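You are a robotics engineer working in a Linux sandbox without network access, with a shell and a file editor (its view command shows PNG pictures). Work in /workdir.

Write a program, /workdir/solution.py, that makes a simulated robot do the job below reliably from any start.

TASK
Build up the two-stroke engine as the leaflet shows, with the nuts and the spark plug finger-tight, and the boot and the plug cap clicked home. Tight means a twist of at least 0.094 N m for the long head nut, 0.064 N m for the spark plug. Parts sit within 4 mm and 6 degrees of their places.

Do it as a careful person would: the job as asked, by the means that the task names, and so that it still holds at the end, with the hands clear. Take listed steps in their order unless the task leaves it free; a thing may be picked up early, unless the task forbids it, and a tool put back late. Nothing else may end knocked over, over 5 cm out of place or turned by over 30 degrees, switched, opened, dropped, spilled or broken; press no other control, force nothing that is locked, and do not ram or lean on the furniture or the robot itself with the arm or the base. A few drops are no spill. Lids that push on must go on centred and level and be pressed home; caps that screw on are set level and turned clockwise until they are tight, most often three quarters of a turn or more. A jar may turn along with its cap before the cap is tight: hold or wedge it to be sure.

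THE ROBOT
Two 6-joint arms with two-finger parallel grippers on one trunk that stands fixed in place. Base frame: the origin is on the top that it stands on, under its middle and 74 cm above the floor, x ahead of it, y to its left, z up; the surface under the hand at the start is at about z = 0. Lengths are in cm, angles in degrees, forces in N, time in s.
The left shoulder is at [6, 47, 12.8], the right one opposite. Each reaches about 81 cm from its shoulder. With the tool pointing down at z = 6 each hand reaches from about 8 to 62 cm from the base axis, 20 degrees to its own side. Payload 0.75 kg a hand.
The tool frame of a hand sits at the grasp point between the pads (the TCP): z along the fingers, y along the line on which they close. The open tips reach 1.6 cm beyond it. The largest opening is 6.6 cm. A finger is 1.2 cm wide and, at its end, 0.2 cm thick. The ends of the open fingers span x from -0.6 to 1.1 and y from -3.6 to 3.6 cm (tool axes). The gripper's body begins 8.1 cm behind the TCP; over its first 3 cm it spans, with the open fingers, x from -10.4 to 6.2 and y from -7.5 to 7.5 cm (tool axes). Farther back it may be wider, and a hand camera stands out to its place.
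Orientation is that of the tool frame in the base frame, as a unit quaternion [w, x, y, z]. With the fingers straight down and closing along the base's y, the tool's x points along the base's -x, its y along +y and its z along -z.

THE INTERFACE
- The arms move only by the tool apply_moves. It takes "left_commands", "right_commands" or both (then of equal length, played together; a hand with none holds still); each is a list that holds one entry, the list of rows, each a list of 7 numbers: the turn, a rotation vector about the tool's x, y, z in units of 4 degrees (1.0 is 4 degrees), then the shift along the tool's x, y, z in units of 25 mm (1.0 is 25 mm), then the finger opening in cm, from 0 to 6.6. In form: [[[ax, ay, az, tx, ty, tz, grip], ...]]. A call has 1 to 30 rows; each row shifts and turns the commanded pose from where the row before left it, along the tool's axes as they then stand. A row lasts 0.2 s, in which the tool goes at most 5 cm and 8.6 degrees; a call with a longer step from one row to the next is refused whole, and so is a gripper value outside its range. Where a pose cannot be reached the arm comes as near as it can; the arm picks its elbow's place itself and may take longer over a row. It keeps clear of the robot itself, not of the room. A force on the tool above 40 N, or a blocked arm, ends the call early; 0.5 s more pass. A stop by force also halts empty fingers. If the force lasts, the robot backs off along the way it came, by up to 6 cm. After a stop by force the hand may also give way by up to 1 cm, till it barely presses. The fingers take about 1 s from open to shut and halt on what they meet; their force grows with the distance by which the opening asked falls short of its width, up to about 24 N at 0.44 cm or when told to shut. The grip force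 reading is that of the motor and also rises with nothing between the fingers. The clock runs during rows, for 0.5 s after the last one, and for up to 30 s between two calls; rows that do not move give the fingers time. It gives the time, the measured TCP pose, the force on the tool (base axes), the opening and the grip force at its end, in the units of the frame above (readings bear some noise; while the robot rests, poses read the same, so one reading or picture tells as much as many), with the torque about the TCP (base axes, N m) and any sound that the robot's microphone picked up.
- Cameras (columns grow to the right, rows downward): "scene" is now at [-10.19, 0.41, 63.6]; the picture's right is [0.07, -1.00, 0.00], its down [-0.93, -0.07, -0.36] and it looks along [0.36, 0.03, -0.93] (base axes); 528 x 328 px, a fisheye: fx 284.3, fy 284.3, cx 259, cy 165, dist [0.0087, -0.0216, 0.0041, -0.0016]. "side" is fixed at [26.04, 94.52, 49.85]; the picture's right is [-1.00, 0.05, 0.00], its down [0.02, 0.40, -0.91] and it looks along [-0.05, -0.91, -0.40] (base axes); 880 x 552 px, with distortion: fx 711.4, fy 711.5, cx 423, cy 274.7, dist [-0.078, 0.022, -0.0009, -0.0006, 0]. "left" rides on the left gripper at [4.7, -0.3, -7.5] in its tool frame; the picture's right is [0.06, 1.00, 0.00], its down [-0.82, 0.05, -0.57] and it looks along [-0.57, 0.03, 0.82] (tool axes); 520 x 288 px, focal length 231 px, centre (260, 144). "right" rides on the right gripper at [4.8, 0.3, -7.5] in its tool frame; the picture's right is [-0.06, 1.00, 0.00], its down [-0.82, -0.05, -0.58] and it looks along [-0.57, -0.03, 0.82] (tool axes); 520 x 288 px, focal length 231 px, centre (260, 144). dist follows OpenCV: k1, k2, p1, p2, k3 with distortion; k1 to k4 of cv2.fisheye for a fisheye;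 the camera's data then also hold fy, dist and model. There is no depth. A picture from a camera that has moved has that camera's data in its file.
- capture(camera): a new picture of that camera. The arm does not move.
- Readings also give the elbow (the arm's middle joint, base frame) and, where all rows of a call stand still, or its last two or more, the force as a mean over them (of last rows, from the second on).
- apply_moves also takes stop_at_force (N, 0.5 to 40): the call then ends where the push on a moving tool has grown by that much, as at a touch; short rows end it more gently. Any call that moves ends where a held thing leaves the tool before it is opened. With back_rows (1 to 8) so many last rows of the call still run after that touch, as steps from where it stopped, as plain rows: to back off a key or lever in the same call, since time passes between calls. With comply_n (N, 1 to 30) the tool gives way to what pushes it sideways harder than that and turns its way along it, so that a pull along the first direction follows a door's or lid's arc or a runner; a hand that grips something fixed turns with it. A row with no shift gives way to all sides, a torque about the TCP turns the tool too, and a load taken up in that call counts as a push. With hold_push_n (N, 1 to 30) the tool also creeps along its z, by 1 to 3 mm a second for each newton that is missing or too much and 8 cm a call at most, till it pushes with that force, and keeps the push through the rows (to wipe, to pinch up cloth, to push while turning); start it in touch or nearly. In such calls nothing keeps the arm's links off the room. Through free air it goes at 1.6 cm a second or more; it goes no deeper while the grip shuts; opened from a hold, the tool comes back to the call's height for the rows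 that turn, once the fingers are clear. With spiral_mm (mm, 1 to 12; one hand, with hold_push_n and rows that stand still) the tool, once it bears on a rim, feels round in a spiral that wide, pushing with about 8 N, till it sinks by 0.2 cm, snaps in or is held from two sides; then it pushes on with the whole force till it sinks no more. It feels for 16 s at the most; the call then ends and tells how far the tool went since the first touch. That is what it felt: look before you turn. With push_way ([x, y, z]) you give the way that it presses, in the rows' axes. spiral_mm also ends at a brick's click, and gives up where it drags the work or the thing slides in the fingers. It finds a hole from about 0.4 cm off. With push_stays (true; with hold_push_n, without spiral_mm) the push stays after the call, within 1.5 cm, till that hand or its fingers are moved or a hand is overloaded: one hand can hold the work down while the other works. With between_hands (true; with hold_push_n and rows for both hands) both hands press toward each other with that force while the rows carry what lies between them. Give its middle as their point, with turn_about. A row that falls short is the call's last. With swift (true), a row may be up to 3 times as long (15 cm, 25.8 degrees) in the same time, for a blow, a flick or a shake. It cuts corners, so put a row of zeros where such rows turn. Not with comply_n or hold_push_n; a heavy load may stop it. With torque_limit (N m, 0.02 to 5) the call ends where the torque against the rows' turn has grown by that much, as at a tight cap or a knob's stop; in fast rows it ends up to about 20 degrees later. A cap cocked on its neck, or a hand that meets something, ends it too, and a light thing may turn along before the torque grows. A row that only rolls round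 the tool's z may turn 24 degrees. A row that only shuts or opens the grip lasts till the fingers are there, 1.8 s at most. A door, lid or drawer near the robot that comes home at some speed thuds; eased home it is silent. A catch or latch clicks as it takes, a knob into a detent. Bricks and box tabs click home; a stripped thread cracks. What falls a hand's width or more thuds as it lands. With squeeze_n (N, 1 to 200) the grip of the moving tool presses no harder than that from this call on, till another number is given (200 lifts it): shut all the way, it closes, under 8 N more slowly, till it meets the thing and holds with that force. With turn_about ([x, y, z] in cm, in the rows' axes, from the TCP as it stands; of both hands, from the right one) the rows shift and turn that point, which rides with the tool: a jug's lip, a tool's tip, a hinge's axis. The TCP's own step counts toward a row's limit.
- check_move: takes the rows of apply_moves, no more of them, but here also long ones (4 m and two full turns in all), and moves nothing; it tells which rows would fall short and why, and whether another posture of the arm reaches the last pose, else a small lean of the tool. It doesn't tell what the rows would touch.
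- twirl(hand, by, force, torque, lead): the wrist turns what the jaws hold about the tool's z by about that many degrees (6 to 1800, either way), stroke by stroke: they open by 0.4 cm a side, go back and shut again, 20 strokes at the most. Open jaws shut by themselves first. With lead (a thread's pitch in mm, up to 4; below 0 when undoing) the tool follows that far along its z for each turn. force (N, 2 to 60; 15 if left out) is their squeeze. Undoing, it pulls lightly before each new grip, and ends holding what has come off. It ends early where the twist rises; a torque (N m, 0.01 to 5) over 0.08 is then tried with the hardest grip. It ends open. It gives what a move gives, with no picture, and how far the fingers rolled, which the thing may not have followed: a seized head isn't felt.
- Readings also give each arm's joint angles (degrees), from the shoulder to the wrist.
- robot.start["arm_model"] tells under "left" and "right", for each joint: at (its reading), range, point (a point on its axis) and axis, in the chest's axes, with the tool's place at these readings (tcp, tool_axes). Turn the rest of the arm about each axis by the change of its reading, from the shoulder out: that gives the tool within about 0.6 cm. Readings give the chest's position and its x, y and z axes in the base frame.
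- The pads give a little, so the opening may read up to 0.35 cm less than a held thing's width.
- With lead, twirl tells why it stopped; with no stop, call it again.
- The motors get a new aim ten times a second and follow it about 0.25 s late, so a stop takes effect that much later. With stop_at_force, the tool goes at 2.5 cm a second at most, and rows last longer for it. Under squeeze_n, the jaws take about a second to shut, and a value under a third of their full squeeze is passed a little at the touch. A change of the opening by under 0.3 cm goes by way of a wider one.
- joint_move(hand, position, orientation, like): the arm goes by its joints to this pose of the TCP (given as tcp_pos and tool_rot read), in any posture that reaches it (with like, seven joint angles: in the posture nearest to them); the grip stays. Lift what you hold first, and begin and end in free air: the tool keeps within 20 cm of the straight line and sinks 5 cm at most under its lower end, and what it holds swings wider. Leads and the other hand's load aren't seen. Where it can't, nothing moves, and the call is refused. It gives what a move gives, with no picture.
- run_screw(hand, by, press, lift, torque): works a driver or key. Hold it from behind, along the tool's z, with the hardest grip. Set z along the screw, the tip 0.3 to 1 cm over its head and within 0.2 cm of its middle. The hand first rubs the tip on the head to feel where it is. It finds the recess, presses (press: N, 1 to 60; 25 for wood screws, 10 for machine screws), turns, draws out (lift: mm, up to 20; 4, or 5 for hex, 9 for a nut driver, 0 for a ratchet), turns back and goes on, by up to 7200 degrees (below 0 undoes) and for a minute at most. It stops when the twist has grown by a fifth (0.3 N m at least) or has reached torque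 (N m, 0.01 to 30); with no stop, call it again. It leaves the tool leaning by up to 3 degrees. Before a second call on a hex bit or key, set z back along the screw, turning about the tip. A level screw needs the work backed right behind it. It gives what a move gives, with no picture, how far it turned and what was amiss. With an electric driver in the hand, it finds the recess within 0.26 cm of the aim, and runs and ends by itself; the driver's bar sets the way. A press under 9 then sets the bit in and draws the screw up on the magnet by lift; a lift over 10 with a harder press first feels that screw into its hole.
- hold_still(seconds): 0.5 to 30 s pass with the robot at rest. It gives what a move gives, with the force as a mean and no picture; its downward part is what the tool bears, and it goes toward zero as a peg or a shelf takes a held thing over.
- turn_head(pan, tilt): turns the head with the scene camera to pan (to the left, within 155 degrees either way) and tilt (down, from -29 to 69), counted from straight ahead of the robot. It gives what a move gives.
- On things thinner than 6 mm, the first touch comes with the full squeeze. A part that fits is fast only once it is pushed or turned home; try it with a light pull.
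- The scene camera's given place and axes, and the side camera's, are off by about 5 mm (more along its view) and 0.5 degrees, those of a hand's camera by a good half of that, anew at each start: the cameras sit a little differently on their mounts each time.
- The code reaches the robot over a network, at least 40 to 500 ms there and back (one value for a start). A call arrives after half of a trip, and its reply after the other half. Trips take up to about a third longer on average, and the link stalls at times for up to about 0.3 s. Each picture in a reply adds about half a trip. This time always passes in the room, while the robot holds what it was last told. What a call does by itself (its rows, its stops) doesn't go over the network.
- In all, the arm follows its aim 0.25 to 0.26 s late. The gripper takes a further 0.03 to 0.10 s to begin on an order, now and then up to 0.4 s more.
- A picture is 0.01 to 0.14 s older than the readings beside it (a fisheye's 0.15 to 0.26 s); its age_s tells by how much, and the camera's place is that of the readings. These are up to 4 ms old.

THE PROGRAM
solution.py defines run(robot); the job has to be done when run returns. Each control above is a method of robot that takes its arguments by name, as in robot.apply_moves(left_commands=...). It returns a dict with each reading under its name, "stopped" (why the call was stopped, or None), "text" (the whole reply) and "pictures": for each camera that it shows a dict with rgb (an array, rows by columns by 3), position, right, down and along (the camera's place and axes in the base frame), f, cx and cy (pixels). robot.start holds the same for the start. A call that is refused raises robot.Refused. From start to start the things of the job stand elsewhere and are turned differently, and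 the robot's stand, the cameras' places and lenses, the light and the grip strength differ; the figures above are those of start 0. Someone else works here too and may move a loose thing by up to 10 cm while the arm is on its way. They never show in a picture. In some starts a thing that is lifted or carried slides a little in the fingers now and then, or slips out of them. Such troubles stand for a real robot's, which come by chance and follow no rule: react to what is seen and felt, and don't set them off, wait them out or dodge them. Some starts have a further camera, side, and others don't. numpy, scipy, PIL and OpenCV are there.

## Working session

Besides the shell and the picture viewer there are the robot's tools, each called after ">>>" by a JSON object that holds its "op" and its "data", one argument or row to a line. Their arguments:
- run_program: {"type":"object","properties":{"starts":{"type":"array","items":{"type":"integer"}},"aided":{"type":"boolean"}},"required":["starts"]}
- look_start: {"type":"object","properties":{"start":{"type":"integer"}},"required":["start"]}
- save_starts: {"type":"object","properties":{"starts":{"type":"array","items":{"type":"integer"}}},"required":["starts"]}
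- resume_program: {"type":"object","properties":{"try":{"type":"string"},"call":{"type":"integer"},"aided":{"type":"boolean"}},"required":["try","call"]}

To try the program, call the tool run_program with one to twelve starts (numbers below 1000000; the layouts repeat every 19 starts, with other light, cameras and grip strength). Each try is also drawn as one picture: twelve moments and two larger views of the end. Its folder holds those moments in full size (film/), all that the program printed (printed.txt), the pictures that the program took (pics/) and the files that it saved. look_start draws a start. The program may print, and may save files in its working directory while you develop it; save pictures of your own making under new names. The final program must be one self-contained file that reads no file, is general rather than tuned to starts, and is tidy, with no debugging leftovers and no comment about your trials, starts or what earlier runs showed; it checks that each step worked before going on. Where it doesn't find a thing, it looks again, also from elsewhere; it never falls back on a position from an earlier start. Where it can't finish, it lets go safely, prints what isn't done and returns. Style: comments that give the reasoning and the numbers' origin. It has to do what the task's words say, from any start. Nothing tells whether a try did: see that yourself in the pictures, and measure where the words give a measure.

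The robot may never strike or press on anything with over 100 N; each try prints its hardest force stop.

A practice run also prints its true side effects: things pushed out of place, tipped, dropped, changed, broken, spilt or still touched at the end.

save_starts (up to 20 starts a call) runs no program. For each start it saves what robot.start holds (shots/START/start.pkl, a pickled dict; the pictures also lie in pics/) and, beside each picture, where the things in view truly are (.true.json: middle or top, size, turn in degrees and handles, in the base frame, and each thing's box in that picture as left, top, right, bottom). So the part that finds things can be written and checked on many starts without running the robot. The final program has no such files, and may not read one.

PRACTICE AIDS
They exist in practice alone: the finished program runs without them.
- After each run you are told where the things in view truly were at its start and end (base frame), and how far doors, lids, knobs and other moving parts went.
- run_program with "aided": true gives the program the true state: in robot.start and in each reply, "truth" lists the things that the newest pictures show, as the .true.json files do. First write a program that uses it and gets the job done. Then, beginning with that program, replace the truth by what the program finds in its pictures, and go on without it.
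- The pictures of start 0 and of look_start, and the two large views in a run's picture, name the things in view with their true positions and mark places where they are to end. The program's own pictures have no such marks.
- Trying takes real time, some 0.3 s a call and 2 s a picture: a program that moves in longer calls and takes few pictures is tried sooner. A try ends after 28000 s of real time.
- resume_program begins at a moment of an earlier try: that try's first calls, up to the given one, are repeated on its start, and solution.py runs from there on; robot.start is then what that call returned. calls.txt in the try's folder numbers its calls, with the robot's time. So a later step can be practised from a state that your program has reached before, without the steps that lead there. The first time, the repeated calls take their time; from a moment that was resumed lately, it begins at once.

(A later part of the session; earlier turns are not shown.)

>>> {"op": "run_program", "data": {
  "starts": [77,78,79,81,82,84,85,86,87,89,91,92],
  "aided": true
}}

```text
start 77: the program ran to its end; ended at 1962 s after 718 calls; force stops 0; side effects: none; picture: runs/017_start77/film.png
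truly, at the start (base frame, cm): green base gasket middle [23.5, 31.5, 2.0], turned -90.0 degrees; finned cylinder barrel middle [44.7, 17.0, 4.0], turned 92.0 degrees; copper head gasket middle [35.0, 31.5, 2.0], turned -90.0 degrees; cylinder head middle [41.6, -34.1, 2.3], turned 50.0 degrees; thick head washer middle [22.0, -16.0, 2.0], turned -90.0 degrees; thick head washer middle [22.0, -21.0, 2.0], turned -90.0 degrees; thick head washer middle [22.0, -26.0, 2.0], turned -90.0 degrees; thick head washer middle [22.0, -31.0, 2.0], turned -90.0 degrees; reed valve block middle [27.0, 49.9, 2.4], turned 1.0 degrees; long head nut middle [20.4, 10.5, 2.1], turned 105.0 degrees; long head nut middle [11.7, -15.2, 1.2], turned 41.0 degrees; long head nut middle [16.0, -36.7, 1.2], turned 166.0 degrees; long head nut middle [27.6, -12.1, 2.1], turned 138.0 degrees; spark plug middle [39.5, -2.3, 4.3], turned 119.0 degrees; red plug cap middle [17.8, -19.8, 3.6], turned 89.0 degrees; rubber inlet boot middle [9.0, 15.4, 1.6], turned 34.0 degrees
truly, at the end (base frame, cm): green base gasket middle [29.4, 1.5, 11.4], turned 90.0 degrees; finned cylinder barrel middle [29.6, 0.7, 14.7], turned -90.0 degrees; copper head gasket middle [29.5, 1.5, 18.1], turned -90.0 degrees; cylinder head middle [29.6, 1.5, 19.6], turned -91.0 degrees; thick head washer middle [31.6, 3.9, 21.1], turned 82.0 degrees; thick head washer middle [27.4, -1.1, 21.1], turned -84.0 degrees; thick head washer middle [31.6, -1.1, 21.1], turned 179.0 degrees; thick head washer middle [27.4, 4.0, 21.1], turned -83.0 degrees; reed valve block middle [29.6, 9.8, 8.7], turned 90.0 degrees; long head nut middle [27.4, 4.0, 22.4], turned -29.0 degrees; long head nut middle [31.6, 3.9, 22.4], turned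 43.0 degrees; long head nut middle [31.6, -1.1, 22.4], turned 53.0 degrees; long head nut middle [27.4, -1.0, 22.4], turned 36.0 degrees; spark plug middle [29.6, 1.5, 23.1], turned 135.0 degrees; red plug cap middle [29.6, 1.5, 25.3], turned -165.0 degrees; rubber inlet boot middle [29.6, 9.8, 11.5], turned -145.0 degrees
head: the right arm stopped: stopped in row 12 (right hand): the held thing left the tool; the commanded pose is now the measured one
The engine is built up.
calls 718 clock 1961.9 real 3992 cpu 237 MB 249

start 78: the program ran to its end; ended at 1600 s after 623 calls; force stops 0; side effects: none; picture: runs/017_start78/film.png
truly, at the start (base frame, cm): green base gasket middle [13.5, 31.5, 2.0], turned -90.0 degrees; finned cylinder barrel middle [31.8, 1.0, 4.2], turned 90.0 degrees; copper head gasket middle [25.0, 31.5, 2.0], turned -90.0 degrees; cylinder head middle [33.2, -24.0, 2.3], turned 99.0 degrees; thick head washer middle [12.0, -16.0, 2.0], turned -90.0 degrees; thick head washer middle [12.0, -21.0, 2.0], turned -90.0 degrees; thick head washer middle [12.0, -26.0, 2.0], turned -90.0 degrees; thick head washer middle [12.0, -31.0, 2.0], turned -90.0 degrees; reed valve block middle [31.9, 17.4, 3.3], turned -40.0 degrees; long head nut middle [10.1, 1.3, 2.1], turned 109.0 degrees; long head nut middle [5.8, -15.6, 1.2], turned -135.0 degrees; long head nut middle [9.0, -29.0, 2.1], turned 91.0 degrees; long head nut middle [3.8, -22.8, 1.2], turned -103.0 degrees; spark plug middle [28.8, -10.3, 4.3], turned 73.0 degrees; red plug cap middle [21.0, -31.9, 3.6], turned -34.0 degrees; rubber inlet boot middle [22.7, 16.5, 2.5], turned 124.0 degrees
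truly, at the end (base frame, cm): green base gasket middle [19.3, 1.6, 11.4], turned 90.0 degrees; finned cylinder barrel middle [19.5, 0.8, 14.7], turned -90.0 degrees; copper head gasket middle [19.4, 1.7, 18.1], turned 90.0 degrees; cylinder head middle [19.4, 1.5, 19.6], turned 89.0 degrees; thick head washer middle [21.5, 4.1, 21.1], turned 11.0 degrees; thick head washer middle [17.4, -0.9, 21.1], turned 15.0 degrees; thick head washer middle [21.5, -0.9, 21.1], turned 139.0 degrees; thick head washer middle [17.4, 4.1, 21.1], turned -149.0 degrees; reed valve block middle [19.4, 10.1, 8.7], turned 90.0 degrees; long head nut middle [21.6, -0.9, 22.4], turned 152.0 degrees; long head nut middle [17.4, -0.9, 22.4], turned 77.0 degrees; long head nut middle [17.4, 4.1, 22.4], turned -76.0 degrees; long head nut middle [21.6, 4.1, 22.4], turned 83.0 degrees; spark plug middle [19.4, 1.5, 23.1], turned 92.0 degrees; red plug cap middle [19.4, 1.5, 25.3], turned -168.0 degrees; rubber inlet boot middle [19.4, 10.1, 11.5], turned 90.0 degrees
The engine is built up.
calls 623 clock 1599.5 real 3149 cpu 197 MB 233

start 79: the program ran to its end; ended at 3658 s after 1309 calls; force stops 0; side effects: none; picture: runs/017_start79/film.png
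truly, at the start (base frame, cm): green base gasket middle [28.5, 26.5, 2.0], turned -90.0 degrees; finned cylinder barrel middle [46.9, 7.7, 4.2], turned -108.0 degrees; copper head gasket middle [40.0, 26.5, 2.0], turned -90.0 degrees; cylinder head middle [45.8, -44.6, 2.0], turned -137.0 degrees; thick head washer middle [27.0, -21.0, 2.0], turned -90.0 degrees; thick head washer middle [27.0, -26.0, 2.0], turned -90.0 degrees; thick head washer middle [27.0, -31.0, 2.0], turned -90.0 degrees; thick head washer middle [27.0, -36.0, 2.0], turned -90.0 degrees; reed valve block middle [20.6, 17.6, 2.4], turned 160.0 degrees; long head nut middle [31.0, -34.3, 2.1], turned 75.0 degrees; long head nut middle [16.9, -32.6, 1.2], turned -120.0 degrees; long head nut middle [50.3, -16.7, 0.7], turned 89.0 degrees; long head nut middle [6.5, -29.1, 1.2], turned -124.0 degrees; spark plug middle [29.8, -46.2, 3.4], turned -162.0 degrees; red plug cap middle [49.7, -23.0, 2.7], turned 30.0 degrees; rubber inlet boot middle [36.7, 36.1, 2.0], turned 140.0 degrees
truly, at the end (base frame, cm): green base gasket middle [34.6, -3.5, 11.4], turned -91.0 degrees; finned cylinder barrel middle [34.5, -4.2, 14.7], turned -91.0 degrees; copper head gasket middle [34.5, -3.4, 18.1], turned -91.0 degrees; cylinder head middle [34.5, -3.5, 19.6], turned -91.0 degrees; thick head washer middle [36.7, -1.0, 21.1], turned 16.0 degrees; thick head washer middle [32.4, -5.9, 21.1], turned 158.0 degrees; thick head washer middle [36.6, -6.0, 21.1], turned 160.0 degrees; thick head washer middle [32.5, -1.0, 21.1], turned 151.0 degrees; reed valve block middle [34.6, 4.9, 8.7], turned 90.0 degrees; long head nut middle [32.5, -1.0, 22.4], turned 0.0 degrees; long head nut middle [36.7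, -1.0, 22.4], turned -82.0 degrees; long head nut middle [32.4, -6.0, 22.4], turned -51.0 degrees; long head nut middle [36.6, -6.0, 22.4], turned -38.0 degrees; spark plug middle [34.5, -3.5, 23.1], turned 105.0 degrees; red plug cap middle [34.5, -3.5, 25.3], turned 48.0 degrees; rubber inlet boot middle [34.6, 4.9, 11.5], turned -28.0 degrees
nut: it is not where it was
nut: the jaws find nothing to turn
nut: the right arm stopped: stopped in row 11 (right hand): the held thing left the tool; the commanded pose is now the measured one
nut: it is not where it was
nut: the right arm stopped: stopped in row 15 (right hand): the held thing left the tool; the commanded pose is now the measured one
nut: the jaws find nothing to turn
nut: the jaws find nothing to turn
nut: the right arm stopped: stopped in row 10 (right hand): the held thing left the tool; the commanded pose is now the measured one
nut: its thread does not catch
nut: its thread does not catch
nut: its thread does not catch
nut: its thread does not catch
nut: it is not where it was
spark plug: it does not get tight
The engine is built up.
calls 1309 clock 3658.1 real 6827 cpu 354 MB 252

start 81: the program ran to its end; ended at 2548 s after 775 calls; force stops 0; side effects: none; picture: runs/017_start81/film.png
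truly, at the start (base frame, cm): green base gasket middle [23.5, 36.5, 2.0], turned -90.0 degrees; finned cylinder barrel middle [36.0, 24.7, 4.2], turned -90.0 degrees; copper head gasket middle [35.0, 36.5, 2.0], turned -90.0 degrees; cylinder head middle [46.6, -32.7, 1.4], turned 87.0 degrees; thick head washer middle [22.0, -11.0, 2.0], turned -90.0 degrees; thick head washer middle [22.0, -16.0, 2.0], turned -90.0 degrees; thick head washer middle [22.0, -21.0, 2.0], turned -90.0 degrees; thick head washer middle [22.0, -26.0, 2.0], turned -90.0 degrees; reed valve block middle [14.2, 20.0, 2.4], turned 128.0 degrees; long head nut middle [14.2, -21.5, 1.2], turned -141.0 degrees; long head nut middle [45.1, -19.5, 1.2], turned 103.0 degrees; long head nut middle [38.4, -0.1, 2.1], turned -134.0 degrees; long head nut middle [30.8, -33.4, 1.2], turned 84.0 degrees; spark plug middle [39.0, -24.4, 4.3], turned -152.0 degrees; red plug cap middle [31.7, -20.3, 3.6], turned -112.0 degrees; rubber inlet boot middle [10.8, -13.6, 1.6], turned 140.0 degrees
truly, at the end (base frame, cm): green base gasket middle [29.5, 6.5, 11.4], turned 87.0 degrees; finned cylinder barrel middle [29.4, 5.7, 14.7], turned -92.0 degrees; cylinder head middle [29.5, 6.6, 19.6], turned 88.0 degrees; thick head washer middle [31.7, 8.9, 21.1], turned -179.0 degrees; thick head washer middle [27.3, 4.0, 21.1], turned 10.0 degrees; thick head washer middle [31.6, 3.9, 21.1], turned 72.0 degrees; thick head washer middle [27.5, 9.0, 21.1], turned -100.0 degrees; reed valve block middle [29.5, 14.9, 8.7], turned 90.0 degrees; long head nut middle [27.4, 4.0, 22.4], turned -86.0 degrees; long head nut middle [31.6, 9.0, 22.4], turned 5.0 degrees; long head nut middle [27.4, 9.0, 22.4],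 turned -136.0 degrees; long head nut middle [31.6, 4.0, 22.4], turned -47.0 degrees; spark plug middle [29.5, 6.6, 23.1], turned -45.0 degrees; red plug cap middle [31.7, -20.3, 3.6], turned -112.0 degrees; rubber inlet boot middle [29.5, 14.9, 11.5], turned -117.0 degrees; oil drum pump crank middle [18.0, -70.3, -3.0], turned to 0.0 degrees (shut 0.0, open 340.0)
truly, parts that move: oil drum pump crank turns from 0 (shut) to 340 (open) degrees: 0 at the start, 0 to 0 on the way, 0 at the end
spark plug: it does not get tight
spark plug: it does not get tight
spark plug: it does not get tight
spark plug: it does not get tight
spark plug: it does not get tight
spark plug: it does not get tight
spark plug: it does not get tight
spark plug: it does not get tight
Stopped, because the spark plug could not be built in. Not built in: spark plug, plug cap.
calls 775 clock 2548.1 real 5646 cpu 224 MB 243

start 82: the program ran to its end; ended at 2133 s after 786 calls; force stops 0; side effects: none; picture: runs/017_start82/film.png
truly, at the start (base frame, cm): green base gasket middle [28.5, 36.5, 2.0], turned -90.0 degrees; finned cylinder barrel middle [37.7, 25.8, 4.2], turned 18.0 degrees; copper head gasket middle [40.0, 36.5, 2.0], turned -90.0 degrees; cylinder head middle [19.3, -25.3, 2.0], turned 126.0 degrees; thick head washer middle [27.0, -11.0, 2.0], turned -90.0 degrees; thick head washer middle [27.0, -16.0, 2.0], turned -90.0 degrees; thick head washer middle [27.0, -21.0, 2.0], turned -90.0 degrees; thick head washer middle [27.0, -26.0, 2.0], turned -90.0 degrees; reed valve block middle [26.7, 48.8, 2.1], turned -173.0 degrees; long head nut middle [44.0, -39.8, 1.2], turned 154.0 degrees; long head nut middle [50.7, -1.5, 1.2], turned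 70.0 degrees; long head nut middle [32.7, -12.5, 2.1], turned 52.0 degrees; long head nut middle [48.1, -15.0, 2.1], turned 89.0 degrees; spark plug middle [46.6, -1.1, 4.3], turned 76.0 degrees; red plug cap middle [51.9, -32.6, 2.7], turned -1.0 degrees; rubber inlet boot middle [24.1, 16.1, 2.5], turned -158.0 degrees
truly, at the end (base frame, cm): green base gasket middle [34.7, 6.3, 11.4], turned -91.0 degrees; finned cylinder barrel middle [34.7, 5.5, 14.7], turned -91.0 degrees; copper head gasket middle [34.7, 6.4, 18.1], turned -92.0 degrees; cylinder head middle [34.7, 6.3, 19.6], turned 89.0 degrees; thick head washer middle [36.8, 8.8, 21.1], turned 172.0 degrees; thick head washer middle [32.5, 3.8, 21.1], turned 14.0 degrees; thick head washer middle [36.7, 3.8, 21.1], turned -4.0 degrees; thick head washer middle [32.6, 8.8, 21.1], turned 85.0 degrees; reed valve block middle [34.7, 14.8, 8.7], turned 90.0 degrees; long head nut middle [32.6, 8.8, 22.4], turned 149.0 degrees; long head nut middle [36.8, 8.8, 22.4], turned 131.0 degrees; long head nut middle [32.5, 3.8, 22.4], turned -60.0 degrees; long head nut middle [36.7, 3.8, 22.4], turned 19.0 degrees; spark plug middle [34.7, 6.3, 23.1], turned -3.0 degrees; red plug cap middle [34.7, 6.3, 25.3], turned -34.0 degrees; rubber inlet boot middle [34.7, 14.8, 11.5], turned 139.0 degrees
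nut: it is not where it was
spark plug: it is not where it was
spark plug: it does not get tight
spark plug: it does not get tight
spark plug: it does not get tight
The engine is built up.
calls 786 clock 2132.5 real 4737 cpu 267 MB 237

start 84: the program ran to its end; ended at 2159 s after 858 calls; force stops 0; side effects: none; picture: runs/017_start84/film.png
truly, at the start (base frame, cm): green base gasket middle [28.5, 36.5, 2.0], turned -90.0 degrees; finned cylinder barrel middle [42.6, 27.9, 4.2], turned -3.0 degrees; copper head gasket middle [40.0, 36.5, 2.0], turned -90.0 degrees; cylinder head middle [45.7, -38.7, 1.4], turned 105.0 degrees; thick head washer middle [27.0, -11.0, 2.0], turned -90.0 degrees; thick head washer middle [27.0, -21.0, 2.0], turned -90.0 degrees; thick head washer middle [27.0, -26.0, 2.0], turned -90.0 degrees; reed valve block middle [18.3, 30.3, 2.4], turned 101.0 degrees; long head nut middle [43.1, -28.5, 2.1], turned -57.0 degrees; long head nut middle [43.6, -8.2, 2.1], turned -88.0 degrees; long head nut middle [35.5, -11.3, 2.1], turned -23.0 degrees; long head nut middle [14.6, -7.8, 1.2], turned 17.0 degrees; spark plug middle [22.9, -10.6, 4.3], turned 147.0 degrees; red plug cap middle [6.8, -19.3, 2.7], turned -174.0 degrees; rubber inlet boot middle [44.8, 6.1, 2.5], turned 154.0 degrees; crankcase middle [34.5, 6.5, 11.5], turned -90.0 degrees
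truly, at the end (base frame, cm): green base gasket middle [34.5, 6.7, 11.4], turned -90.0 degrees; finned cylinder barrel middle [34.4, 5.8, 14.7], turned -90.0 degrees; copper head gasket middle [34.3, 6.5, 18.1], turned -91.0 degrees; cylinder head middle [34.5, 6.7, 19.6], turned 90.0 degrees; thick head washer middle [36.5, 9.1, 21.1], turned 178.0 degrees; thick head washer middle [36.6, 4.0, 21.1], turned 15.0 degrees; thick head washer middle [32.3, 9.0, 21.1], turned 148.0 degrees; reed valve block middle [34.4, 15.0, 8.7], turned -89.0 degrees; long head nut middle [43.1, -28.5, 2.1], turned -57.0 degrees; long head nut middle [32.4, 4.1, 22.4], turned 171.0 degrees; long head nut middle [36.6, 9.1, 22.4], turned -80.0 degrees; long head nut middle [36.6, 4.1, 22.4], turned -15.0 degrees; spark plug middle [23.2, -6.4, 1.7], turned 169.0 degrees; red plug cap middle [6.8, -19.3, 2.7], turned -174.0 degrees; rubber inlet boot middle [34.4, 15.0, 11.5], turned -94.0 degrees; oil drum pump crank middle [23.0, -70.3, -3.0], turned to 0.0 degrees (shut 0.0, open 340.0)
truly, parts that move: oil drum pump crank turns from 0 (shut) to 340 (open) degrees: 0 at the start, 0 to 0 on the way, 0 at the end
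nut: its thread does not catch
nut: the left wrist would have to flip
nut: it is not where it was
nut: it is not where it was
nut: the jaws closed to 0.95 cm
nut: the jaws closed to 0.94 cm
nut: the jaws closed to 0.92 cm
nut: no grip can be found
nut: no grip can be found
nut: no grip can be found
nut: no grip can be found
nut: no grip can be found
Stopped, because the nut could not be built in. Not built in: nut, spark plug, plug cap.
calls 858 clock 2159.3 real 3866 cpu 310 MB 257

start 85: the program ran to its end; ended at 1757 s after 653 calls; force stops 0; side effects: none; picture: runs/017_start85/film.png
truly, at the start (base frame, cm): green base gasket middle [28.5, 26.5, 2.0], turned -90.0 degrees; finned cylinder barrel middle [41.0, 14.7, 4.2], turned -90.0 degrees; copper head gasket middle [40.0, 26.5, 2.0], turned -90.0 degrees; cylinder head middle [18.9, -21.5, 2.0], turned -21.0 degrees; thick head washer middle [27.0, -21.0, 2.0], turned -90.0 degrees; thick head washer middle [27.0, -26.0, 2.0], turned -90.0 degrees; thick head washer middle [27.0, -31.0, 2.0], turned -90.0 degrees; thick head washer middle [27.0, -36.0, 2.0], turned -90.0 degrees; reed valve block middle [48.1, 16.4, 3.3], turned -23.0 degrees; long head nut middle [22.6, 7.1, 2.1], turned -39.0 degrees; long head nut middle [37.0, -36.2, 2.1], turned -60.0 degrees; long head nut middle [47.3, -7.0, 2.1], turned 91.0 degrees; long head nut middle [52.3, -41.3, 1.2], turned 0.0 degrees; spark plug middle [46.5, -42.9, 3.4], turned 36.0 degrees; red plug cap middle [51.4, -16.1, 2.7], turned -121.0 degrees; rubber inlet boot middle [31.1, -21.1, 2.5], turned 17.0 degrees
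truly, at the end (base frame, cm): green base gasket middle [34.4, -3.4, 11.4], turned -90.0 degrees; finned cylinder barrel middle [34.5, -4.4, 14.7], turned -90.0 degrees; copper head gasket middle [34.5, -3.4, 18.1], turned -89.0 degrees; cylinder head middle [34.6, -3.5, 19.6], turned -91.0 degrees; thick head washer middle [36.6, -1.0, 21.1], turned -78.0 degrees; thick head washer middle [32.4, -6.1, 21.1], turned 48.0 degrees; thick head washer middle [36.6, -6.1, 21.1], turned 24.0 degrees; thick head washer middle [32.4, -1.0, 21.1], turned 91.0 degrees; reed valve block middle [34.5, 4.8, 8.7], turned 92.0 degrees; long head nut middle [36.6, -1.0, 22.4], turned -43.0 degrees; long head nut middle [32.4, -1.1, 22.4], turned 133.0 degrees; long head nut middle [36.6, -6.0, 22.4], turned -24.0 degrees; long head nut middle [32.4, -6.1, 22.4], turned -100.0 degrees; spark plug middle [34.6, -3.5, 23.1], turned 18.0 degrees; red plug cap middle [34.6, -3.5, 25.3], turned 164.0 degrees; rubber inlet boot middle [34.5, 4.8, 11.5], turned 46.0 degrees
nut: the right arm stopped: stopped in row 24 (right hand): the held thing left the tool; the commanded pose is now the measured one
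The engine is built up.
calls 653 clock 1756.6 real 3758 cpu 189 MB 228

start 86: the program ran to its end; ended at 1864 s after 634 calls; force stops 0; side effects: none; picture: runs/017_start86/film.png
truly, at the start (base frame, cm): green base gasket middle [23.5, 31.5, 2.0], turned -90.0 degrees; finned cylinder barrel middle [46.6, 32.6, 3.8], turned 5.0 degrees; copper head gasket middle [35.0, 31.5, 2.0], turned -90.0 degrees; cylinder head middle [41.7, -18.5, 2.3], turned 136.0 degrees; thick head washer middle [22.0, -16.0, 2.0], turned -90.0 degrees; thick head washer middle [22.0, -21.0, 2.0], turned -90.0 degrees; thick head washer middle [22.0, -26.0, 2.0], turned -90.0 degrees; thick head washer middle [22.0, -31.0, 2.0], turned -90.0 degrees; reed valve block middle [20.3, 16.5, 2.6], turned -159.0 degrees; long head nut middle [33.6, -32.9, 2.1], turned 125.0 degrees; long head nut middle [18.3, 8.4, 2.1], turned -1.0 degrees; long head nut middle [37.3, -32.8, 2.1], turned -70.0 degrees; long head nut middle [19.6, -36.2, 2.1], turned -45.0 degrees; spark plug middle [12.5, -13.5, 0.8], turned -50.0 degrees; red plug cap middle [17.8, -20.6, 3.6], turned 53.0 degrees; rubber inlet boot middle [43.0, 10.1, 2.5], turned 104.0 degrees
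truly, at the end (base frame, cm): green base gasket middle [29.4, 1.6, 11.4], turned 89.0 degrees; finned cylinder barrel middle [29.4, 0.7, 14.7], turned -90.0 degrees; copper head gasket middle [29.4, 1.7, 18.1], turned -90.0 degrees; cylinder head middle [29.4, 1.6, 19.6], turned 89.0 degrees; thick head washer middle [31.6, 4.1, 21.1], turned 170.0 degrees; thick head washer middle [27.4, -0.9, 21.1], turned -122.0 degrees; thick head washer middle [31.6, -1.0, 21.1], turned 62.0 degrees; thick head washer middle [27.4, 4.1, 21.1], turned 147.0 degrees; reed valve block middle [29.6, 9.9, 8.7], turned -90.0 degrees; long head nut middle [27.4, 4.1, 22.4], turned -5.0 degrees; long head nut middle [31.6, 4.1, 22.4], turned -75.0 degrees; long head nut middle [27.4, -0.9, 22.4], turned 70.0 degrees; long head nut middle [31.6, -0.9, 22.4], turned 147.0 degrees; spark plug middle [29.4, 1.6, 23.1], turned 162.0 degrees; red plug cap middle [29.4, 1.6, 25.3], turned 156.0 degrees; rubber inlet boot middle [29.6, 9.9, 11.5], turned -154.0 degrees
truly, parts that move: oil drum pump crank turns from 0 (shut) to 340 (open) degrees: 0 at the start, 0 to 0 on the way, 0 at the end
The engine is built up.
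calls 634 clock 1863.5 real 3984 cpu 196 MB 257

start 87: the program ran to its end; ended at 2254 s after 783 calls; force stops 0; side effects: none; picture: runs/017_start87/film.png
truly, at the start (base frame, cm): green base gasket middle [28.5, 36.5, 2.0], turned -90.0 degrees; finned cylinder barrel middle [18.2, 31.1, 3.7], turned 109.0 degrees; copper head gasket middle [40.0, 36.5, 2.0], turned -90.0 degrees; cylinder head middle [15.7, -4.2, 1.4], turned 21.0 degrees; thick head washer middle [27.0, -11.0, 2.0], turned -90.0 degrees; thick head washer middle [27.0, -16.0, 2.0], turned -90.0 degrees; thick head washer middle [27.0, -21.0, 2.0], turned -90.0 degrees; thick head washer middle [27.0, -26.0, 2.0], turned -90.0 degrees; reed valve block middle [31.2, 46.2, 2.4], turned 59.0 degrees; long head nut middle [50.4, -14.1, 1.2], turned 72.0 degrees; long head nut middle [45.3, -19.9, 2.1], turned -88.0 degrees; long head nut middle [8.2, -18.6, 1.2], turned 146.0 degrees; long head nut middle [44.0, -35.3, 1.2], turned 25.0 degrees; spark plug middle [44.5, -23.0, 4.3], turned -105.0 degrees; red plug cap middle [52.6, -26.2, 2.7], turned -8.0 degrees; rubber inlet boot middle [51.3, 21.8, 1.6], turned 83.0 degrees
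truly, at the end (base frame, cm): finned cylinder barrel middle [34.5, 5.7, 14.7], turned -90.0 degrees; copper head gasket middle [34.4, 6.6, 18.1], turned -90.0 degrees; cylinder head middle [34.6, 6.5, 19.6], turned -90.0 degrees; thick head washer middle [36.6, 9.1, 21.1], turned -136.0 degrees; thick head washer middle [32.4, 4.1, 21.1], turned 61.0 degrees; thick head washer middle [36.6, 4.0, 21.1], turned 61.0 degrees; thick head washer middle [32.4, 9.0, 21.1], turned -136.0 degrees; reed valve block middle [34.5, 14.8, 8.7], turned -90.0 degrees; long head nut middle [32.4, 4.0, 22.4], turned 96.0 degrees; long head nut middle [32.4, 9.0, 22.4], turned 40.0 degrees; long head nut middle [36.6, 9.0, 22.4], turned 160.0 degrees; long head nut middle [36.6, 4.0, 22.4], turned -68.0 degrees; spark plug middle [20.9, 13.4, 0.8], turned -15.0 degrees; red plug cap middle [52.6, -26.2, 2.7], turned -8.0 degrees; rubber inlet boot middle [34.5, 14.8, 11.5], turned -2.0 degrees; oil drum pump crank middle [23.0, -70.3, -3.0], turned to 0.0 degrees (shut 0.0, open 340.0)
truly, parts that move: oil drum pump crank turns from 0 (shut) to 340 (open) degrees: 0 at the start, 0 to 0 on the way, 0 at the end
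spark plug: the jaws find nothing to turn
spark plug: the jaws find nothing to turn
spark plug: the jaws find nothing to turn
spark plug: the jaws find nothing to turn
spark plug: the jaws find nothing to turn
spark plug: the jaws find nothing to turn
spark plug: the jaws find nothing to turn
spark plug: the jaws find nothing to turn
Stopped, because the spark plug could not be built in. Not built in: spark plug, plug cap.
calls 783 clock 2253.6 real 3806 cpu 201 MB 239

start 89: the program ran to its end; ended at 1989 s after 712 calls; force stops 0; side effects: none; picture: runs/017_start89/film.png
truly, at the start (base frame, cm): green base gasket middle [28.5, 36.5, 2.0], turned -90.0 degrees; finned cylinder barrel middle [48.1, 11.7, 4.2], turned -68.0 degrees; copper head gasket middle [40.0, 36.5, 2.0], turned -90.0 degrees; cylinder head middle [40.5, -40.3, 1.4], turned 81.0 degrees; thick head washer middle [27.0, -11.0, 2.0], turned -90.0 degrees; thick head washer middle [27.0, -16.0, 2.0], turned -90.0 degrees; thick head washer middle [27.0, -21.0, 2.0], turned -90.0 degrees; thick head washer middle [27.0, -26.0, 2.0], turned -90.0 degrees; reed valve block middle [24.5, 23.4, 3.3], turned 21.0 degrees; long head nut middle [5.9, -18.7, 1.2], turned 141.0 degrees; long head nut middle [20.9, -12.6, 1.2], turned 126.0 degrees; long head nut middle [20.6, -9.1, 0.7], turned -90.0 degrees; long head nut middle [44.5, -22.0, 2.1], turned -63.0 degrees; spark plug middle [54.7, -22.8, 0.8], turned -80.0 degrees; red plug cap middle [24.2, -4.5, 3.6], turned -109.0 degrees; rubber inlet boot middle [13.8, 18.5, 1.6], turned 34.0 degrees
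truly, at the end (base frame, cm): green base gasket middle [34.4, 6.6, 11.4], turned -90.0 degrees; finned cylinder barrel middle [34.4, 5.7, 14.7], turned -91.0 degrees; copper head gasket middle [34.5, 6.3, 18.1], turned -91.0 degrees; cylinder head middle [34.5, 6.5, 19.6], turned 89.0 degrees; thick head washer middle [36.6, 9.0, 21.1], turned -136.0 degrees; thick head washer middle [32.3, 3.9, 21.1], turned 72.0 degrees; thick head washer middle [36.6, 3.9, 21.1], turned -93.0 degrees; thick head washer middle [32.4, 9.0, 21.1], turned 52.0 degrees; reed valve block middle [34.6, 14.8, 8.7], turned -90.0 degrees; long head nut middle [32.4, 4.0, 22.4], turned -64.0 degrees; long head nut middle [36.6, 8.9, 22.4], turned 39.0 degrees; long head nut middle [36.6, 3.9, 22.4], turned 77.0 degrees; long head nut middle [32.4, 9.0, 22.4], turned -116.0 degrees; spark plug middle [34.5, 6.5, 23.1], turned -140.0 degrees; red plug cap middle [34.5, 6.5, 25.3], turned -144.0 degrees; rubber inlet boot middle [34.6, 14.8, 11.5], turned 30.0 degrees
The engine is built up.
calls 712 clock 1988.4 real 4051 cpu 238 MB 258

start 91: the program ran to its end; ended at 1977 s after 679 calls; force stops 0; side effects: none; picture: runs/017_start91/film.png
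truly, at the start (base frame, cm): green base gasket middle [28.5, 36.5, 2.0], turned -90.0 degrees; finned cylinder barrel middle [41.0, 24.7, 4.2], turned -90.0 degrees; copper head gasket middle [40.0, 36.5, 2.0], turned -90.0 degrees; cylinder head middle [37.0, -30.4, 2.3], turned -96.0 degrees; thick head washer middle [27.0, -11.0, 2.0], turned -90.0 degrees; thick head washer middle [27.0, -16.0, 2.0], turned -90.0 degrees; thick head washer middle [27.0, -21.0, 2.0], turned -90.0 degrees; thick head washer middle [27.0, -26.0, 2.0], turned -90.0 degrees; reed valve block middle [18.3, 37.5, 2.1], turned 96.0 degrees; long head nut middle [44.7, -7.6, 2.1], turned 107.0 degrees; long head nut middle [23.5, -13.3, 2.1], turned 7.0 degrees; long head nut middle [39.6, -21.0, 2.1], turned -70.0 degrees; long head nut middle [43.1, -29.8, 2.1], turned -138.0 degrees; spark plug middle [50.6, -15.7, 3.4], turned -144.0 degrees; red plug cap middle [20.3, -23.4, 2.7], turned -131.0 degrees; rubber inlet boot middle [50.1, 16.1, 2.0], turned 87.0 degrees
truly, at the end (base frame, cm): green base gasket middle [34.5, 6.4, 11.4], turned -92.0 degrees; finned cylinder barrel middle [34.6, 5.6, 14.7], turned -90.0 degrees; copper head gasket middle [34.6, 6.4, 18.1], turned -91.0 degrees; cylinder head middle [34.5, 6.4, 19.6], turned -91.0 degrees; thick head washer middle [36.6, 9.0, 21.1], turned -147.0 degrees; thick head washer middle [32.4, 3.9, 21.1], turned 153.0 degrees; thick head washer middle [36.6, 3.9, 21.1], turned 176.0 degrees; thick head washer middle [32.4, 9.0, 21.1], turned -167.0 degrees; reed valve block middle [34.6, 14.7, 8.7], turned -90.0 degrees; long head nut middle [32.4, 3.9, 22.4], turned 59.0 degrees; long head nut middle [36.6, 8.9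, 22.4], turned -108.0 degrees; long head nut middle [32.4, 8.9, 22.4], turned 65.0 degrees; long head nut middle [36.6, 3.9, 22.4], turned -64.0 degrees; spark plug middle [34.5, 6.4, 23.1], turned -107.0 degrees; red plug cap middle [34.5, 6.4, 25.3], turned 55.0 degrees; rubber inlet boot middle [34.6, 14.7, 11.5], turned -66.0 degrees
reed block: the left arm stopped: out of reach
The engine is built up.
calls 679 clock 1976.8 real 4029 cpu 217 MB 262

start 92: the program ran to its end; ended at 1800 s after 685 calls; force stops 0; side effects: none; picture: runs/017_start92/film.png
truly, at the start (base frame, cm): green base gasket middle [18.5, 31.5, 2.0], turned -90.0 degrees; finned cylinder barrel middle [31.0, 19.7, 4.2], turned -90.0 degrees; copper head gasket middle [30.0, 31.5, 2.0], turned -90.0 degrees; cylinder head middle [4.5, -15.5, 1.4], turned -9.0 degrees; thick head washer middle [17.0, -16.0, 2.0], turned -90.0 degrees; thick head washer middle [17.0, -21.0, 2.0], turned -90.0 degrees; thick head washer middle [17.0, -26.0, 2.0], turned -90.0 degrees; thick head washer middle [17.0, -31.0, 2.0], turned -90.0 degrees; reed valve block middle [42.4, 3.8, 2.1], turned 90.0 degrees; long head nut middle [20.0, 15.7, 2.1], turned 64.0 degrees; long head nut middle [34.2, -26.0, 2.1], turned 41.0 degrees; long head nut middle [27.2, -28.6, 2.1], turned -70.0 degrees; long head nut middle [18.6, -44.7, 1.2], turned -22.0 degrees; spark plug middle [33.4, -40.5, 3.4], turned -163.0 degrees; red plug cap middle [13.0, -31.7, 3.6], turned -1.0 degrees; rubber inlet boot middle [41.4, 26.9, 1.6], turned 84.0 degrees
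truly, at the end (base frame, cm): green base gasket middle [24.5, 1.4, 11.4], turned 90.0 degrees; finned cylinder barrel middle [24.5, 0.7, 14.7], turned -90.0 degrees; copper head gasket middle [24.6, 1.5, 18.1], turned -90.0 degrees; cylinder head middle [24.5, 1.4, 19.6], turned -91.0 degrees; thick head washer middle [26.7, 3.9, 21.1], turned -124.0 degrees; thick head washer middle [22.4, -1.0, 21.1], turned -117.0 degrees; thick head washer middle [26.6, -1.1, 21.1], turned 85.0 degrees; thick head washer middle [22.5, 4.0, 21.1], turned -175.0 degrees; reed valve block middle [24.7, 9.8, 8.7], turned 90.0 degrees; long head nut middle [22.5, 3.9, 22.4], turned 47.0 degrees; long head nut middle [26.7, 3.9, 22.4], turned -90.0 degrees; long head nut middle [26.7, -1.1, 22.4], turned 60.0 degrees; long head nut middle [22.5, -1.1, 22.4], turned 158.0 degrees; spark plug middle [24.5, 1.4, 23.1], turned -148.0 degrees; red plug cap middle [24.5, 1.4, 25.3], turned -59.0 degrees; rubber inlet boot middle [24.7, 9.8, 11.5], turned 133.0 degrees
truly, parts that move: door lever turns from 0 (shut) to 40 (open) degrees: -0 at the start, -0 to -0 on the way, -0 at the end; oil drum pump crank turns from 0 (shut) to 340 (open) degrees: 0 at the start, 0 to 0 on the way, 0 at the end
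spark plug: it does not get tight
spark plug: it does not get tight
The engine is built up.
calls 685 clock 1800.0 real 4016 cpu 223 MB 245
```

```bash
cd /workdir; sed -n '/===== spark plug/,$p' runs/017_start81/log.txt | cut -c1-210 | head -90
```

```text
[567 1634s] ===== spark plug (0, 0) real 3077 ('MB', 213, 243)
[567 1634s] plan spark plug right [1.29] lean 45 final True [3.48 1.88] 
[571 1648s]  jumped spark plug 0.53 0.58 [ 0.02 -0.02 -0.05 -0.91 -0.48 -1.99]
[571 1648s] make_out spark plug 0.58 [ 38.6 -24.75 4.13] [([39.0, -24.4, 4.3], -152.0, 0)]
[573 1651s] make_out spark plug 0.6 [ 38.6 -24.75 4.14] [([39.0, -24.4, 4.3], -152.0, 0)]
[576 1658s] width 0.9 23.6 of 1.08 [-0.03 -0.02 -0.04 0.38 -0.59 0.84]
[578 1662s] in hand 0.6 [ 38.74 -24.52 9.32] 0.8 [([39.1, -24.1, 9.4], -138.0, 0)] w 0.9
[578 1662s] plan spark plug right [0.85] lean 44 final True [0. 2.2] 
[581 1672s] in hand 0.6 [29.65 6.23 25.82] 0.6 [([30.1, 6.5, 25.8], -45.0, 1)] w 0.9
[583 1676s] in hand 0.57 [29.58 6.32 25.41] 1.1 [([30.0, 6.6, 25.4], -45.0, 1)] w 0.9
[589 1688s] aim 0 [ 0.05 0.08 -0.04 0.27 0.32 1.16]
[590 1690s] set on [-0.07 -0.04 0.54 -0.78 1.03 0.76]
[592 1695s] pulled 0.52 0.04
[596 1700s] make_out spark plug 0.63 [29.1 6.3 23.63] [([29.5, 6.6, 23.6], -87.0, 0)]
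[596 1700s] seated [0.01 0.01 0.46] 0.1 0.0 [([29.5, 6.6, 23.6], -87.0, 0)]
[596 1700s] ok True
[596 1700s] screw spark plug left 0 -165 -500
[603 1731s] turn True True 335 375 w 1.0 T [ 0.1 -0.06 0.14] [([29.5, 6.6, 23.5], -60.0, 0)]
[605 1743s] turn True True 334 709 w 1.0 T [-0.13 -0.23 0.13] [([29.5, 6.6, 23.4], -32.0, 0)]
[607 1755s] turn True True 335 1044 w 1.0 T [0.18 0.01 0.09] [([29.5, 6.6, 23.3], -3.0, 0)]
[609 1763s] turn True True 102 1146 w 0.99 T [0.2 0.05 0.08] [([29.5, 6.6, 23.2], -102.0, 0)]
[611 1774s] turn False True 234 1379 w 0.89 T [ 0.11 -0.04 0.12] [([29.5, 6.6, 23.2], 26.0, 0)]
[613 1788s]  stopped in row 18 (left hand): the torque grew by the amount asked; the commanded pose is now the measured one
[613 1788s] turn False False 78 1457 w 0.96 T [-0.16 -0.1 -0.12] [([29.5, 6.6, 23.1], -43.0, 0)]
[614 1794s] turn False True 29 1486 w 0.96 T [0.04 0.13 0.17] [([29.6, 6.6, 23.1], -44.0, 0)]
[616 1807s] turn False True 227 1714 w 0.96 T [-0.18 -0.01 0.17] [([29.5, 6.6, 23.1], -44.0, 0)]
[620 1835s] turn False True 335 2049 w 0.94 T [-0.01 -0.09 0.18] [([29.5, 6.6, 23.1], -44.0, 0)]
[620 1835s] MISHAP Trouble('it does not get tight') ['build_in', 'screw_home']
[626 1845s]  jumped spark plug 0.31 0.38 [-0.08 0.15 0.26 -1.53 -1.45 -0.3 ]
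[626 1845s] make_out spark plug 0.38 [29.01 6.36 23.6 ] [([29.5, 6.6, 23.1], -44.0, 0)]
[626 1845s] seated [-0.11 0.19 0.44] 2.0 0.0 [([29.5, 6.6, 23.1], -44.0, 0)]
[626 1845s] ok True
[626 1845s] screw spark plug left 0 -165 -500
[634 1881s] turn False True 331 2379 w 0.95 T [0.03 0.02 0.15] [([29.5, 6.6, 23.1], -44.0, 0)]
[638 1907s] turn False True 335 2714 w 0.93 T [0.04 0.09 0.15] [([29.5, 6.6, 23.1], -44.0, 0)]
[642 1934s] turn False True 335 3049 w 0.93 T [0.09 0. 0.17] [([29.6, 6.5, 23.1], -44.0, 0)]
[642 1934s] MISHAP Trouble('it does not get tight') ['build_in', 'screw_home']
[647 1943s] make_out spark plug 0.39 [29.08 6.35 23.06] [([29.6, 6.5, 23.1], -44.0, 0)]
[647 1943s] seated [-0.04 0.09 -0.1 ] 0.5 0.0 [([29.6, 6.5, 23.1], -44.0, 0)]
[647 1943s] ok True
[647 1943s] screw spark plug left 0 -165 -500
[655 1979s] turn False True 335 3384 w 0.95 T [-0.01 -0.11 0.19] [([29.6, 6.5, 23.1], -44.0, 0)]
[659 2006s] turn False True 334 3718 w 0.9 T [-0.09 -0.02 0.14] [([29.6, 6.5, 23.1], -44.0, 0)]
[663 2032s] turn False True 335 4054 w 0.95 T [-0.13 -0.08 0.19] [([29.6, 6.5, 23.1], -45.0, 0)]
[663 2032s] MISHAP Trouble('it does not get tight') ['build_in', 'screw_home']
[668 2041s] make_out spark plug 0.38 [29.09 6.33 23.14] [([29.6, 6.5, 23.1], -44.0, 0)]
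[668 2041s] seated [-0.03 0.07 -0.02] 0.3 0.0 [([29.6, 6.5, 23.1], -44.0, 0)]
[668 2041s] ok True
[668 2041s] screw spark plug left 0 -165 -500
[675 2076s] turn False True 331 4385 w 0.92 T [0.12 0.03 0.18] [([29.6, 6.5, 23.1], -45.0, 0)]
[679 2102s] turn False True 335 4720 w 0.94 T [-0.15 -0.04 0.18] [([29.6, 6.5, 23.1], -45.0, 0)]
[681 2111s]  stopped in row 6 (left hand): the torque grew by the amount asked; the commanded pose is now the measured one
[681 2111s] turn False False 20 4740 w 0.91 T [-0.1 -0.03 -0.02] [([29.6, 6.5, 23.1], -45.0, 0)]
[682 2116s] turn False True 30 4770 w 0.95 T [0.11 0.1 0.22] [([29.6, 6.5, 23.1], -45.0, 0)]
[684 2134s] turn False True 285 5055 w 0.95 T [-0.02 -0.01 0.16] [([29.6, 6.5, 23.1], -45.0, 0)]
[684 2134s] MISHAP Trouble('it does not get tight') ['build_in', 'screw_home']
[690 2145s] make_out spark plug 0.19 [29.1 6.31 23.14] [([29.6, 6.5, 23.1], -45.0, 0)]
[692 2150s] make_out spark plug 0.43 [29.11 6.31 23.14] [([29.6, 6.5, 23.1], -45.0, 0)]
[692 2150s] seated [-0.03 0.05 -0. ] 0.3 0.0 [([29.6, 6.5, 23.1], -45.0, 0)]
[692 2150s] ok True
[692 2150s] screw spark plug left 0 -165 -500
[700 2186s] turn False True 335 5390 w 0.97 T [0.04 0.11 0.15] [([29.6, 6.5, 23.1], -45.0, 0)]
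[702 2196s]  stopped in row 12 (left hand): the torque grew by the amount asked; the commanded pose is now the measured one
[702 2196s] turn False False 52 5441 w 0.94 T [-0.21 -0.17 -0.1 ] [([29.6, 6.5, 23.1], -45.0, 0)]
[703 2203s] turn False True 29 5470 w 0.92 T [-0.17 0.01 0.22] [([29.6, 6.5, 23.1], -45.0, 0)]
[705 2218s] turn False True 254 5724 w 0.93 T [-0.1 -0.06 0.2 ] [([29.6, 6.5, 23.1], -45.0, 0)]
[707 2235s]  stopped in row 30 (left hand): the torque grew by the amount asked; the commanded pose is now the measured one
[707 2235s] turn False False 143 5866 w 0.95 T [-0.04 0.13 0.01] [([29.5, 6.5, 23.1], -45.0, 0)]
[707 2235s] MISHAP Trouble('it does not get tight') ['build_in', 'screw_home']
[713 2246s] make_out spark plug 0.38 [29.11 6.31 23.16] [([29.5, 6.5, 23.1], -45.0, 0)]
[713 2246s] seated [-0.03 0.04 0.01] 0.3 0.0 [([29.5, 6.5, 23.1], -45.0, 0)]
[713 2246s] ok True
[713 2246s] screw spark plug left 0 -165 -500
[721 2279s] turn False True 333 6199 w 0.94 T [-0.08 -0.1 0.22] [([29.5, 6.5, 23.1], -45.0, 0)]
[725 2307s] turn False True 335 6534 w 0.96 T [-0.29 -0.01 0.17] [([29.5, 6.5, 23.1], -45.0, 0)]
[729 2335s] turn False True 335 6869 w 0.97 T [0.13 0. 0.15] [([29.6, 6.5, 23.1], -45.0, 0)]
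[729 2335s] MISHAP Trouble('it does not get tight') ['build_in', 'screw_home']
[734 2344s]  jumped spark plug 0.35 0.43 [ 0.04 0.01 0.09 -0.51 -0.21 8.68]
[734 2344s] make_out spark plug 0.43 [29.14 6.35 23.14] [([29.6, 6.5, 23.1], -45.0, 0)]
[734 2344s] seated [-0.08 0.03 -0.01] 1.9 0.0 [([29.6, 6.5, 23.1], -45.0, 0)]
[734 2344s] ok True
[734 2344s] screw spark plug left -8 -165 -500
[741 2380s] turn False True 332 7202 w 0.93 T [-0.15 0. 0.16] [([29.6, 6.5, 23.1], -45.0, 0)]
[745 2406s] turn False True 335 7536 w 0.95 T [-0.19 -0.04 0.18] [([29.6, 6.5, 23.1], -45.0, 0)]
[749 2432s] turn False True 335 7871 w 0.94 T [-0.13 -0.03 0.15] [([29.5, 6.5, 23.1], -45.0, 0)]
[749 2432s] MISHAP Trouble('it does not get tight') ['build_in', 'screw_home']
[754 2441s]  jumped spark plug 0.34 0.41 [-0.07 0.04 0.16 -1.48 -5.73 12.92]
[754 2441s] make_out spark plug 0.41 [29.1 6.3 22.98] [([29.5, 6.5, 23.1], -45.0, 0)]
[754 2441s] seated [-0.03 0.11 -0.17] 1.4 0.0 [([29.5, 6.5, 23.1], -45.0, 0)]
[754 2441s] ok True
```

```bash
cd /workdir; for s in 82 92 79; do echo "== $s"; sed -n '/===== spark plug/,/===== plug cap/p' runs/017_start$s/log.txt | grep "screw\|turn False\|MISHAP\|tight" | cut -c1-170 | head -32; done
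```

```text
== 82
[624 1602s] MISHAP Trouble('it is not where it was') ['build_in', 'fetch', 'approach']
[667 1677s] screw spark plug left 0 -160 -495
[682 1741s] turn False True 233 1379 w 0.96 T [0.13 0.03 0.09] [([34.5, 6.4, 23.2], 63.0, 0)]
[686 1769s] turn False True 335 1714 w 0.94 T [0.13 0.01 0.17] [([34.6, 6.4, 23.1], 1.0, 0)]
[690 1795s] turn False True 335 2049 w 0.94 T [-0.19 -0.02 0.16] [([34.6, 6.4, 23.1], 1.0, 0)]
[690 1795s] MISHAP Trouble('it does not get tight') ['build_in', 'screw_home']
[695 1803s] screw spark plug left 0 -160 -495
[703 1837s] turn False True 333 2382 w 0.95 T [0.05 0.03 0.18] [([34.6, 6.4, 23.1], 1.0, 0)]
[707 1866s] turn False True 335 2717 w 0.94 T [0.09 0.02 0.18] [([34.6, 6.4, 23.1], 1.0, 0)]
[711 1892s] turn False True 335 3052 w 0.97 T [0.08 0.16 0.11] [([34.6, 6.4, 23.1], 0.0, 0)]
[711 1892s] MISHAP Trouble('it does not get tight') ['build_in', 'screw_home']
[716 1900s] screw spark plug left 0 -160 -495
[724 1938s] turn False True 331 3383 w 0.96 T [-0.09 -0.12 0.15] [([34.6, 6.4, 23.1], 0.0, 0)]
[728 1966s] turn False True 335 3718 w 0.93 T [0.14 0.02 0.2 ] [([34.7, 6.3, 23.1], 0.0, 0)]
[732 1997s] turn False True 335 4053 w 0.94 T [-0.15 0.03 0.13] [([34.7, 6.3, 23.1], 0.0, 0)]
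[732 1997s] MISHAP Trouble('it does not get tight') ['build_in', 'screw_home']
[737 2005s] screw spark plug left 0 -160 -495
[745 2041s] turn False True 331 4383 w 0.95 T [-0.01 0.1 0.15] [([34.7, 6.3, 23.1], 0.0, 0)]
[747 2055s] turn False False 104 4487 w 0.87 T [-0.04 0.12 -0.2 ] [([34.7, 6.3, 23.1], 0.0, 0)]
[748 2058s] turn False False 15 4502 w 0.79 T [-0.09 0.04 -0.21] [([34.7, 6.3, 23.1], -3.0, 0)]
[752 2062s] tight 4502 [ 0.04 -0. 0.01] [([34.7, 6.3, 23.1], -3.0, 0)]
== 92
[593 1482s] screw spark plug left 0 -170 -500
[609 1549s] turn False True 212 1358 w 0.92 T [0.17 0.03 0.1 ] [([24.5, 1.4, 23.2], -63.0, 0)]
[613 1576s] turn False True 330 1688 w 0.92 T [-0.06 -0.12 0.21] [([24.5, 1.4, 23.1], -148.0, 0)]
[617 1602s] turn False True 330 2017 w 0.95 T [-0.09 -0.03 0.26] [([24.5, 1.4, 23.1], -148.0, 0)]
[617 1602s] MISHAP Trouble('it does not get tight') ['build_in', 'screw_home']
[622 1610s] screw spark plug left 0 -170 -500
[630 1644s] turn False True 328 2345 w 0.95 T [-0.16 -0.12 0.24] [([24.5, 1.4, 23.1], -148.0, 0)]
[634 1671s] turn False True 330 2675 w 0.93 T [ 0.04 -0.04 0.26] [([24.5, 1.4, 23.1], -148.0, 0)]
[636 1683s] turn False False 91 2766 w 0.93 T [-0.02 0. -0.17] [([24.5, 1.4, 23.1], -148.0, 0)]
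[636 1683s] MISHAP Trouble('it does not get tight') ['build_in', 'screw_home']
[642 1692s] screw spark plug left 0 -170 -500
[648 1720s] turn False True 326 3091 w 0.91 T [-0.22 -0.11 0.23] [([24.5, 1.4, 23.1], -148.0, 0)]
[650 1729s] turn False False 30 3122 w 0.92 T [ 0.15 -0.01 -0.13] [([24.5, 1.4, 23.1], -148.0, 0)]
[651 1736s] turn False False 28 3150 w 0.92 T [0.12 0.02 0. ] [([24.5, 1.4, 23.1], -148.0, 0)]
[655 1740s] tight 3150 [ 0.04 0.02 -0. ] [([24.5, 1.4, 23.1], -148.0, 0)]
== 79
[1244 3433s] screw spark plug right 0 -45 -380
[1257 3499s] turn False True 233 1379 w 0.93 T [ 0.07 -0.08 0.14] [([34.5, -3.5, 23.2], 170.0, 0)]
[1261 3527s] turn False True 335 1714 w 0.95 T [-0.24 0.2 0.24] [([34.5, -3.5, 23.1], 105.0, 0)]
[1265 3554s] turn False True 335 2048 w 0.95 T [-0.15 0.13 0.2 ] [([34.5, -3.5, 23.1], 105.0, 0)]
[1265 3554s] MISHAP Trouble('it does not get tight') ['build_in', 'screw_home']
[1270 3564s] screw spark plug right 0 -45 -380
[1276 3582s] turn False False 14 2063 w 0.94 T [-0.24 0.16 -0.17] [([34.5, -3.5, 23.1], 105.0, 0)]
[1277 3584s] turn False False 3 2066 w 0.94 T [-0.42 0.16 -0.18] [([34.5, -3.5, 23.1], 105.0, 0)]
[1281 3589s] tight 2066 [-0.04 0.01 -0. ] [([34.5, -3.5, 23.1], 105.0, 0)]
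```

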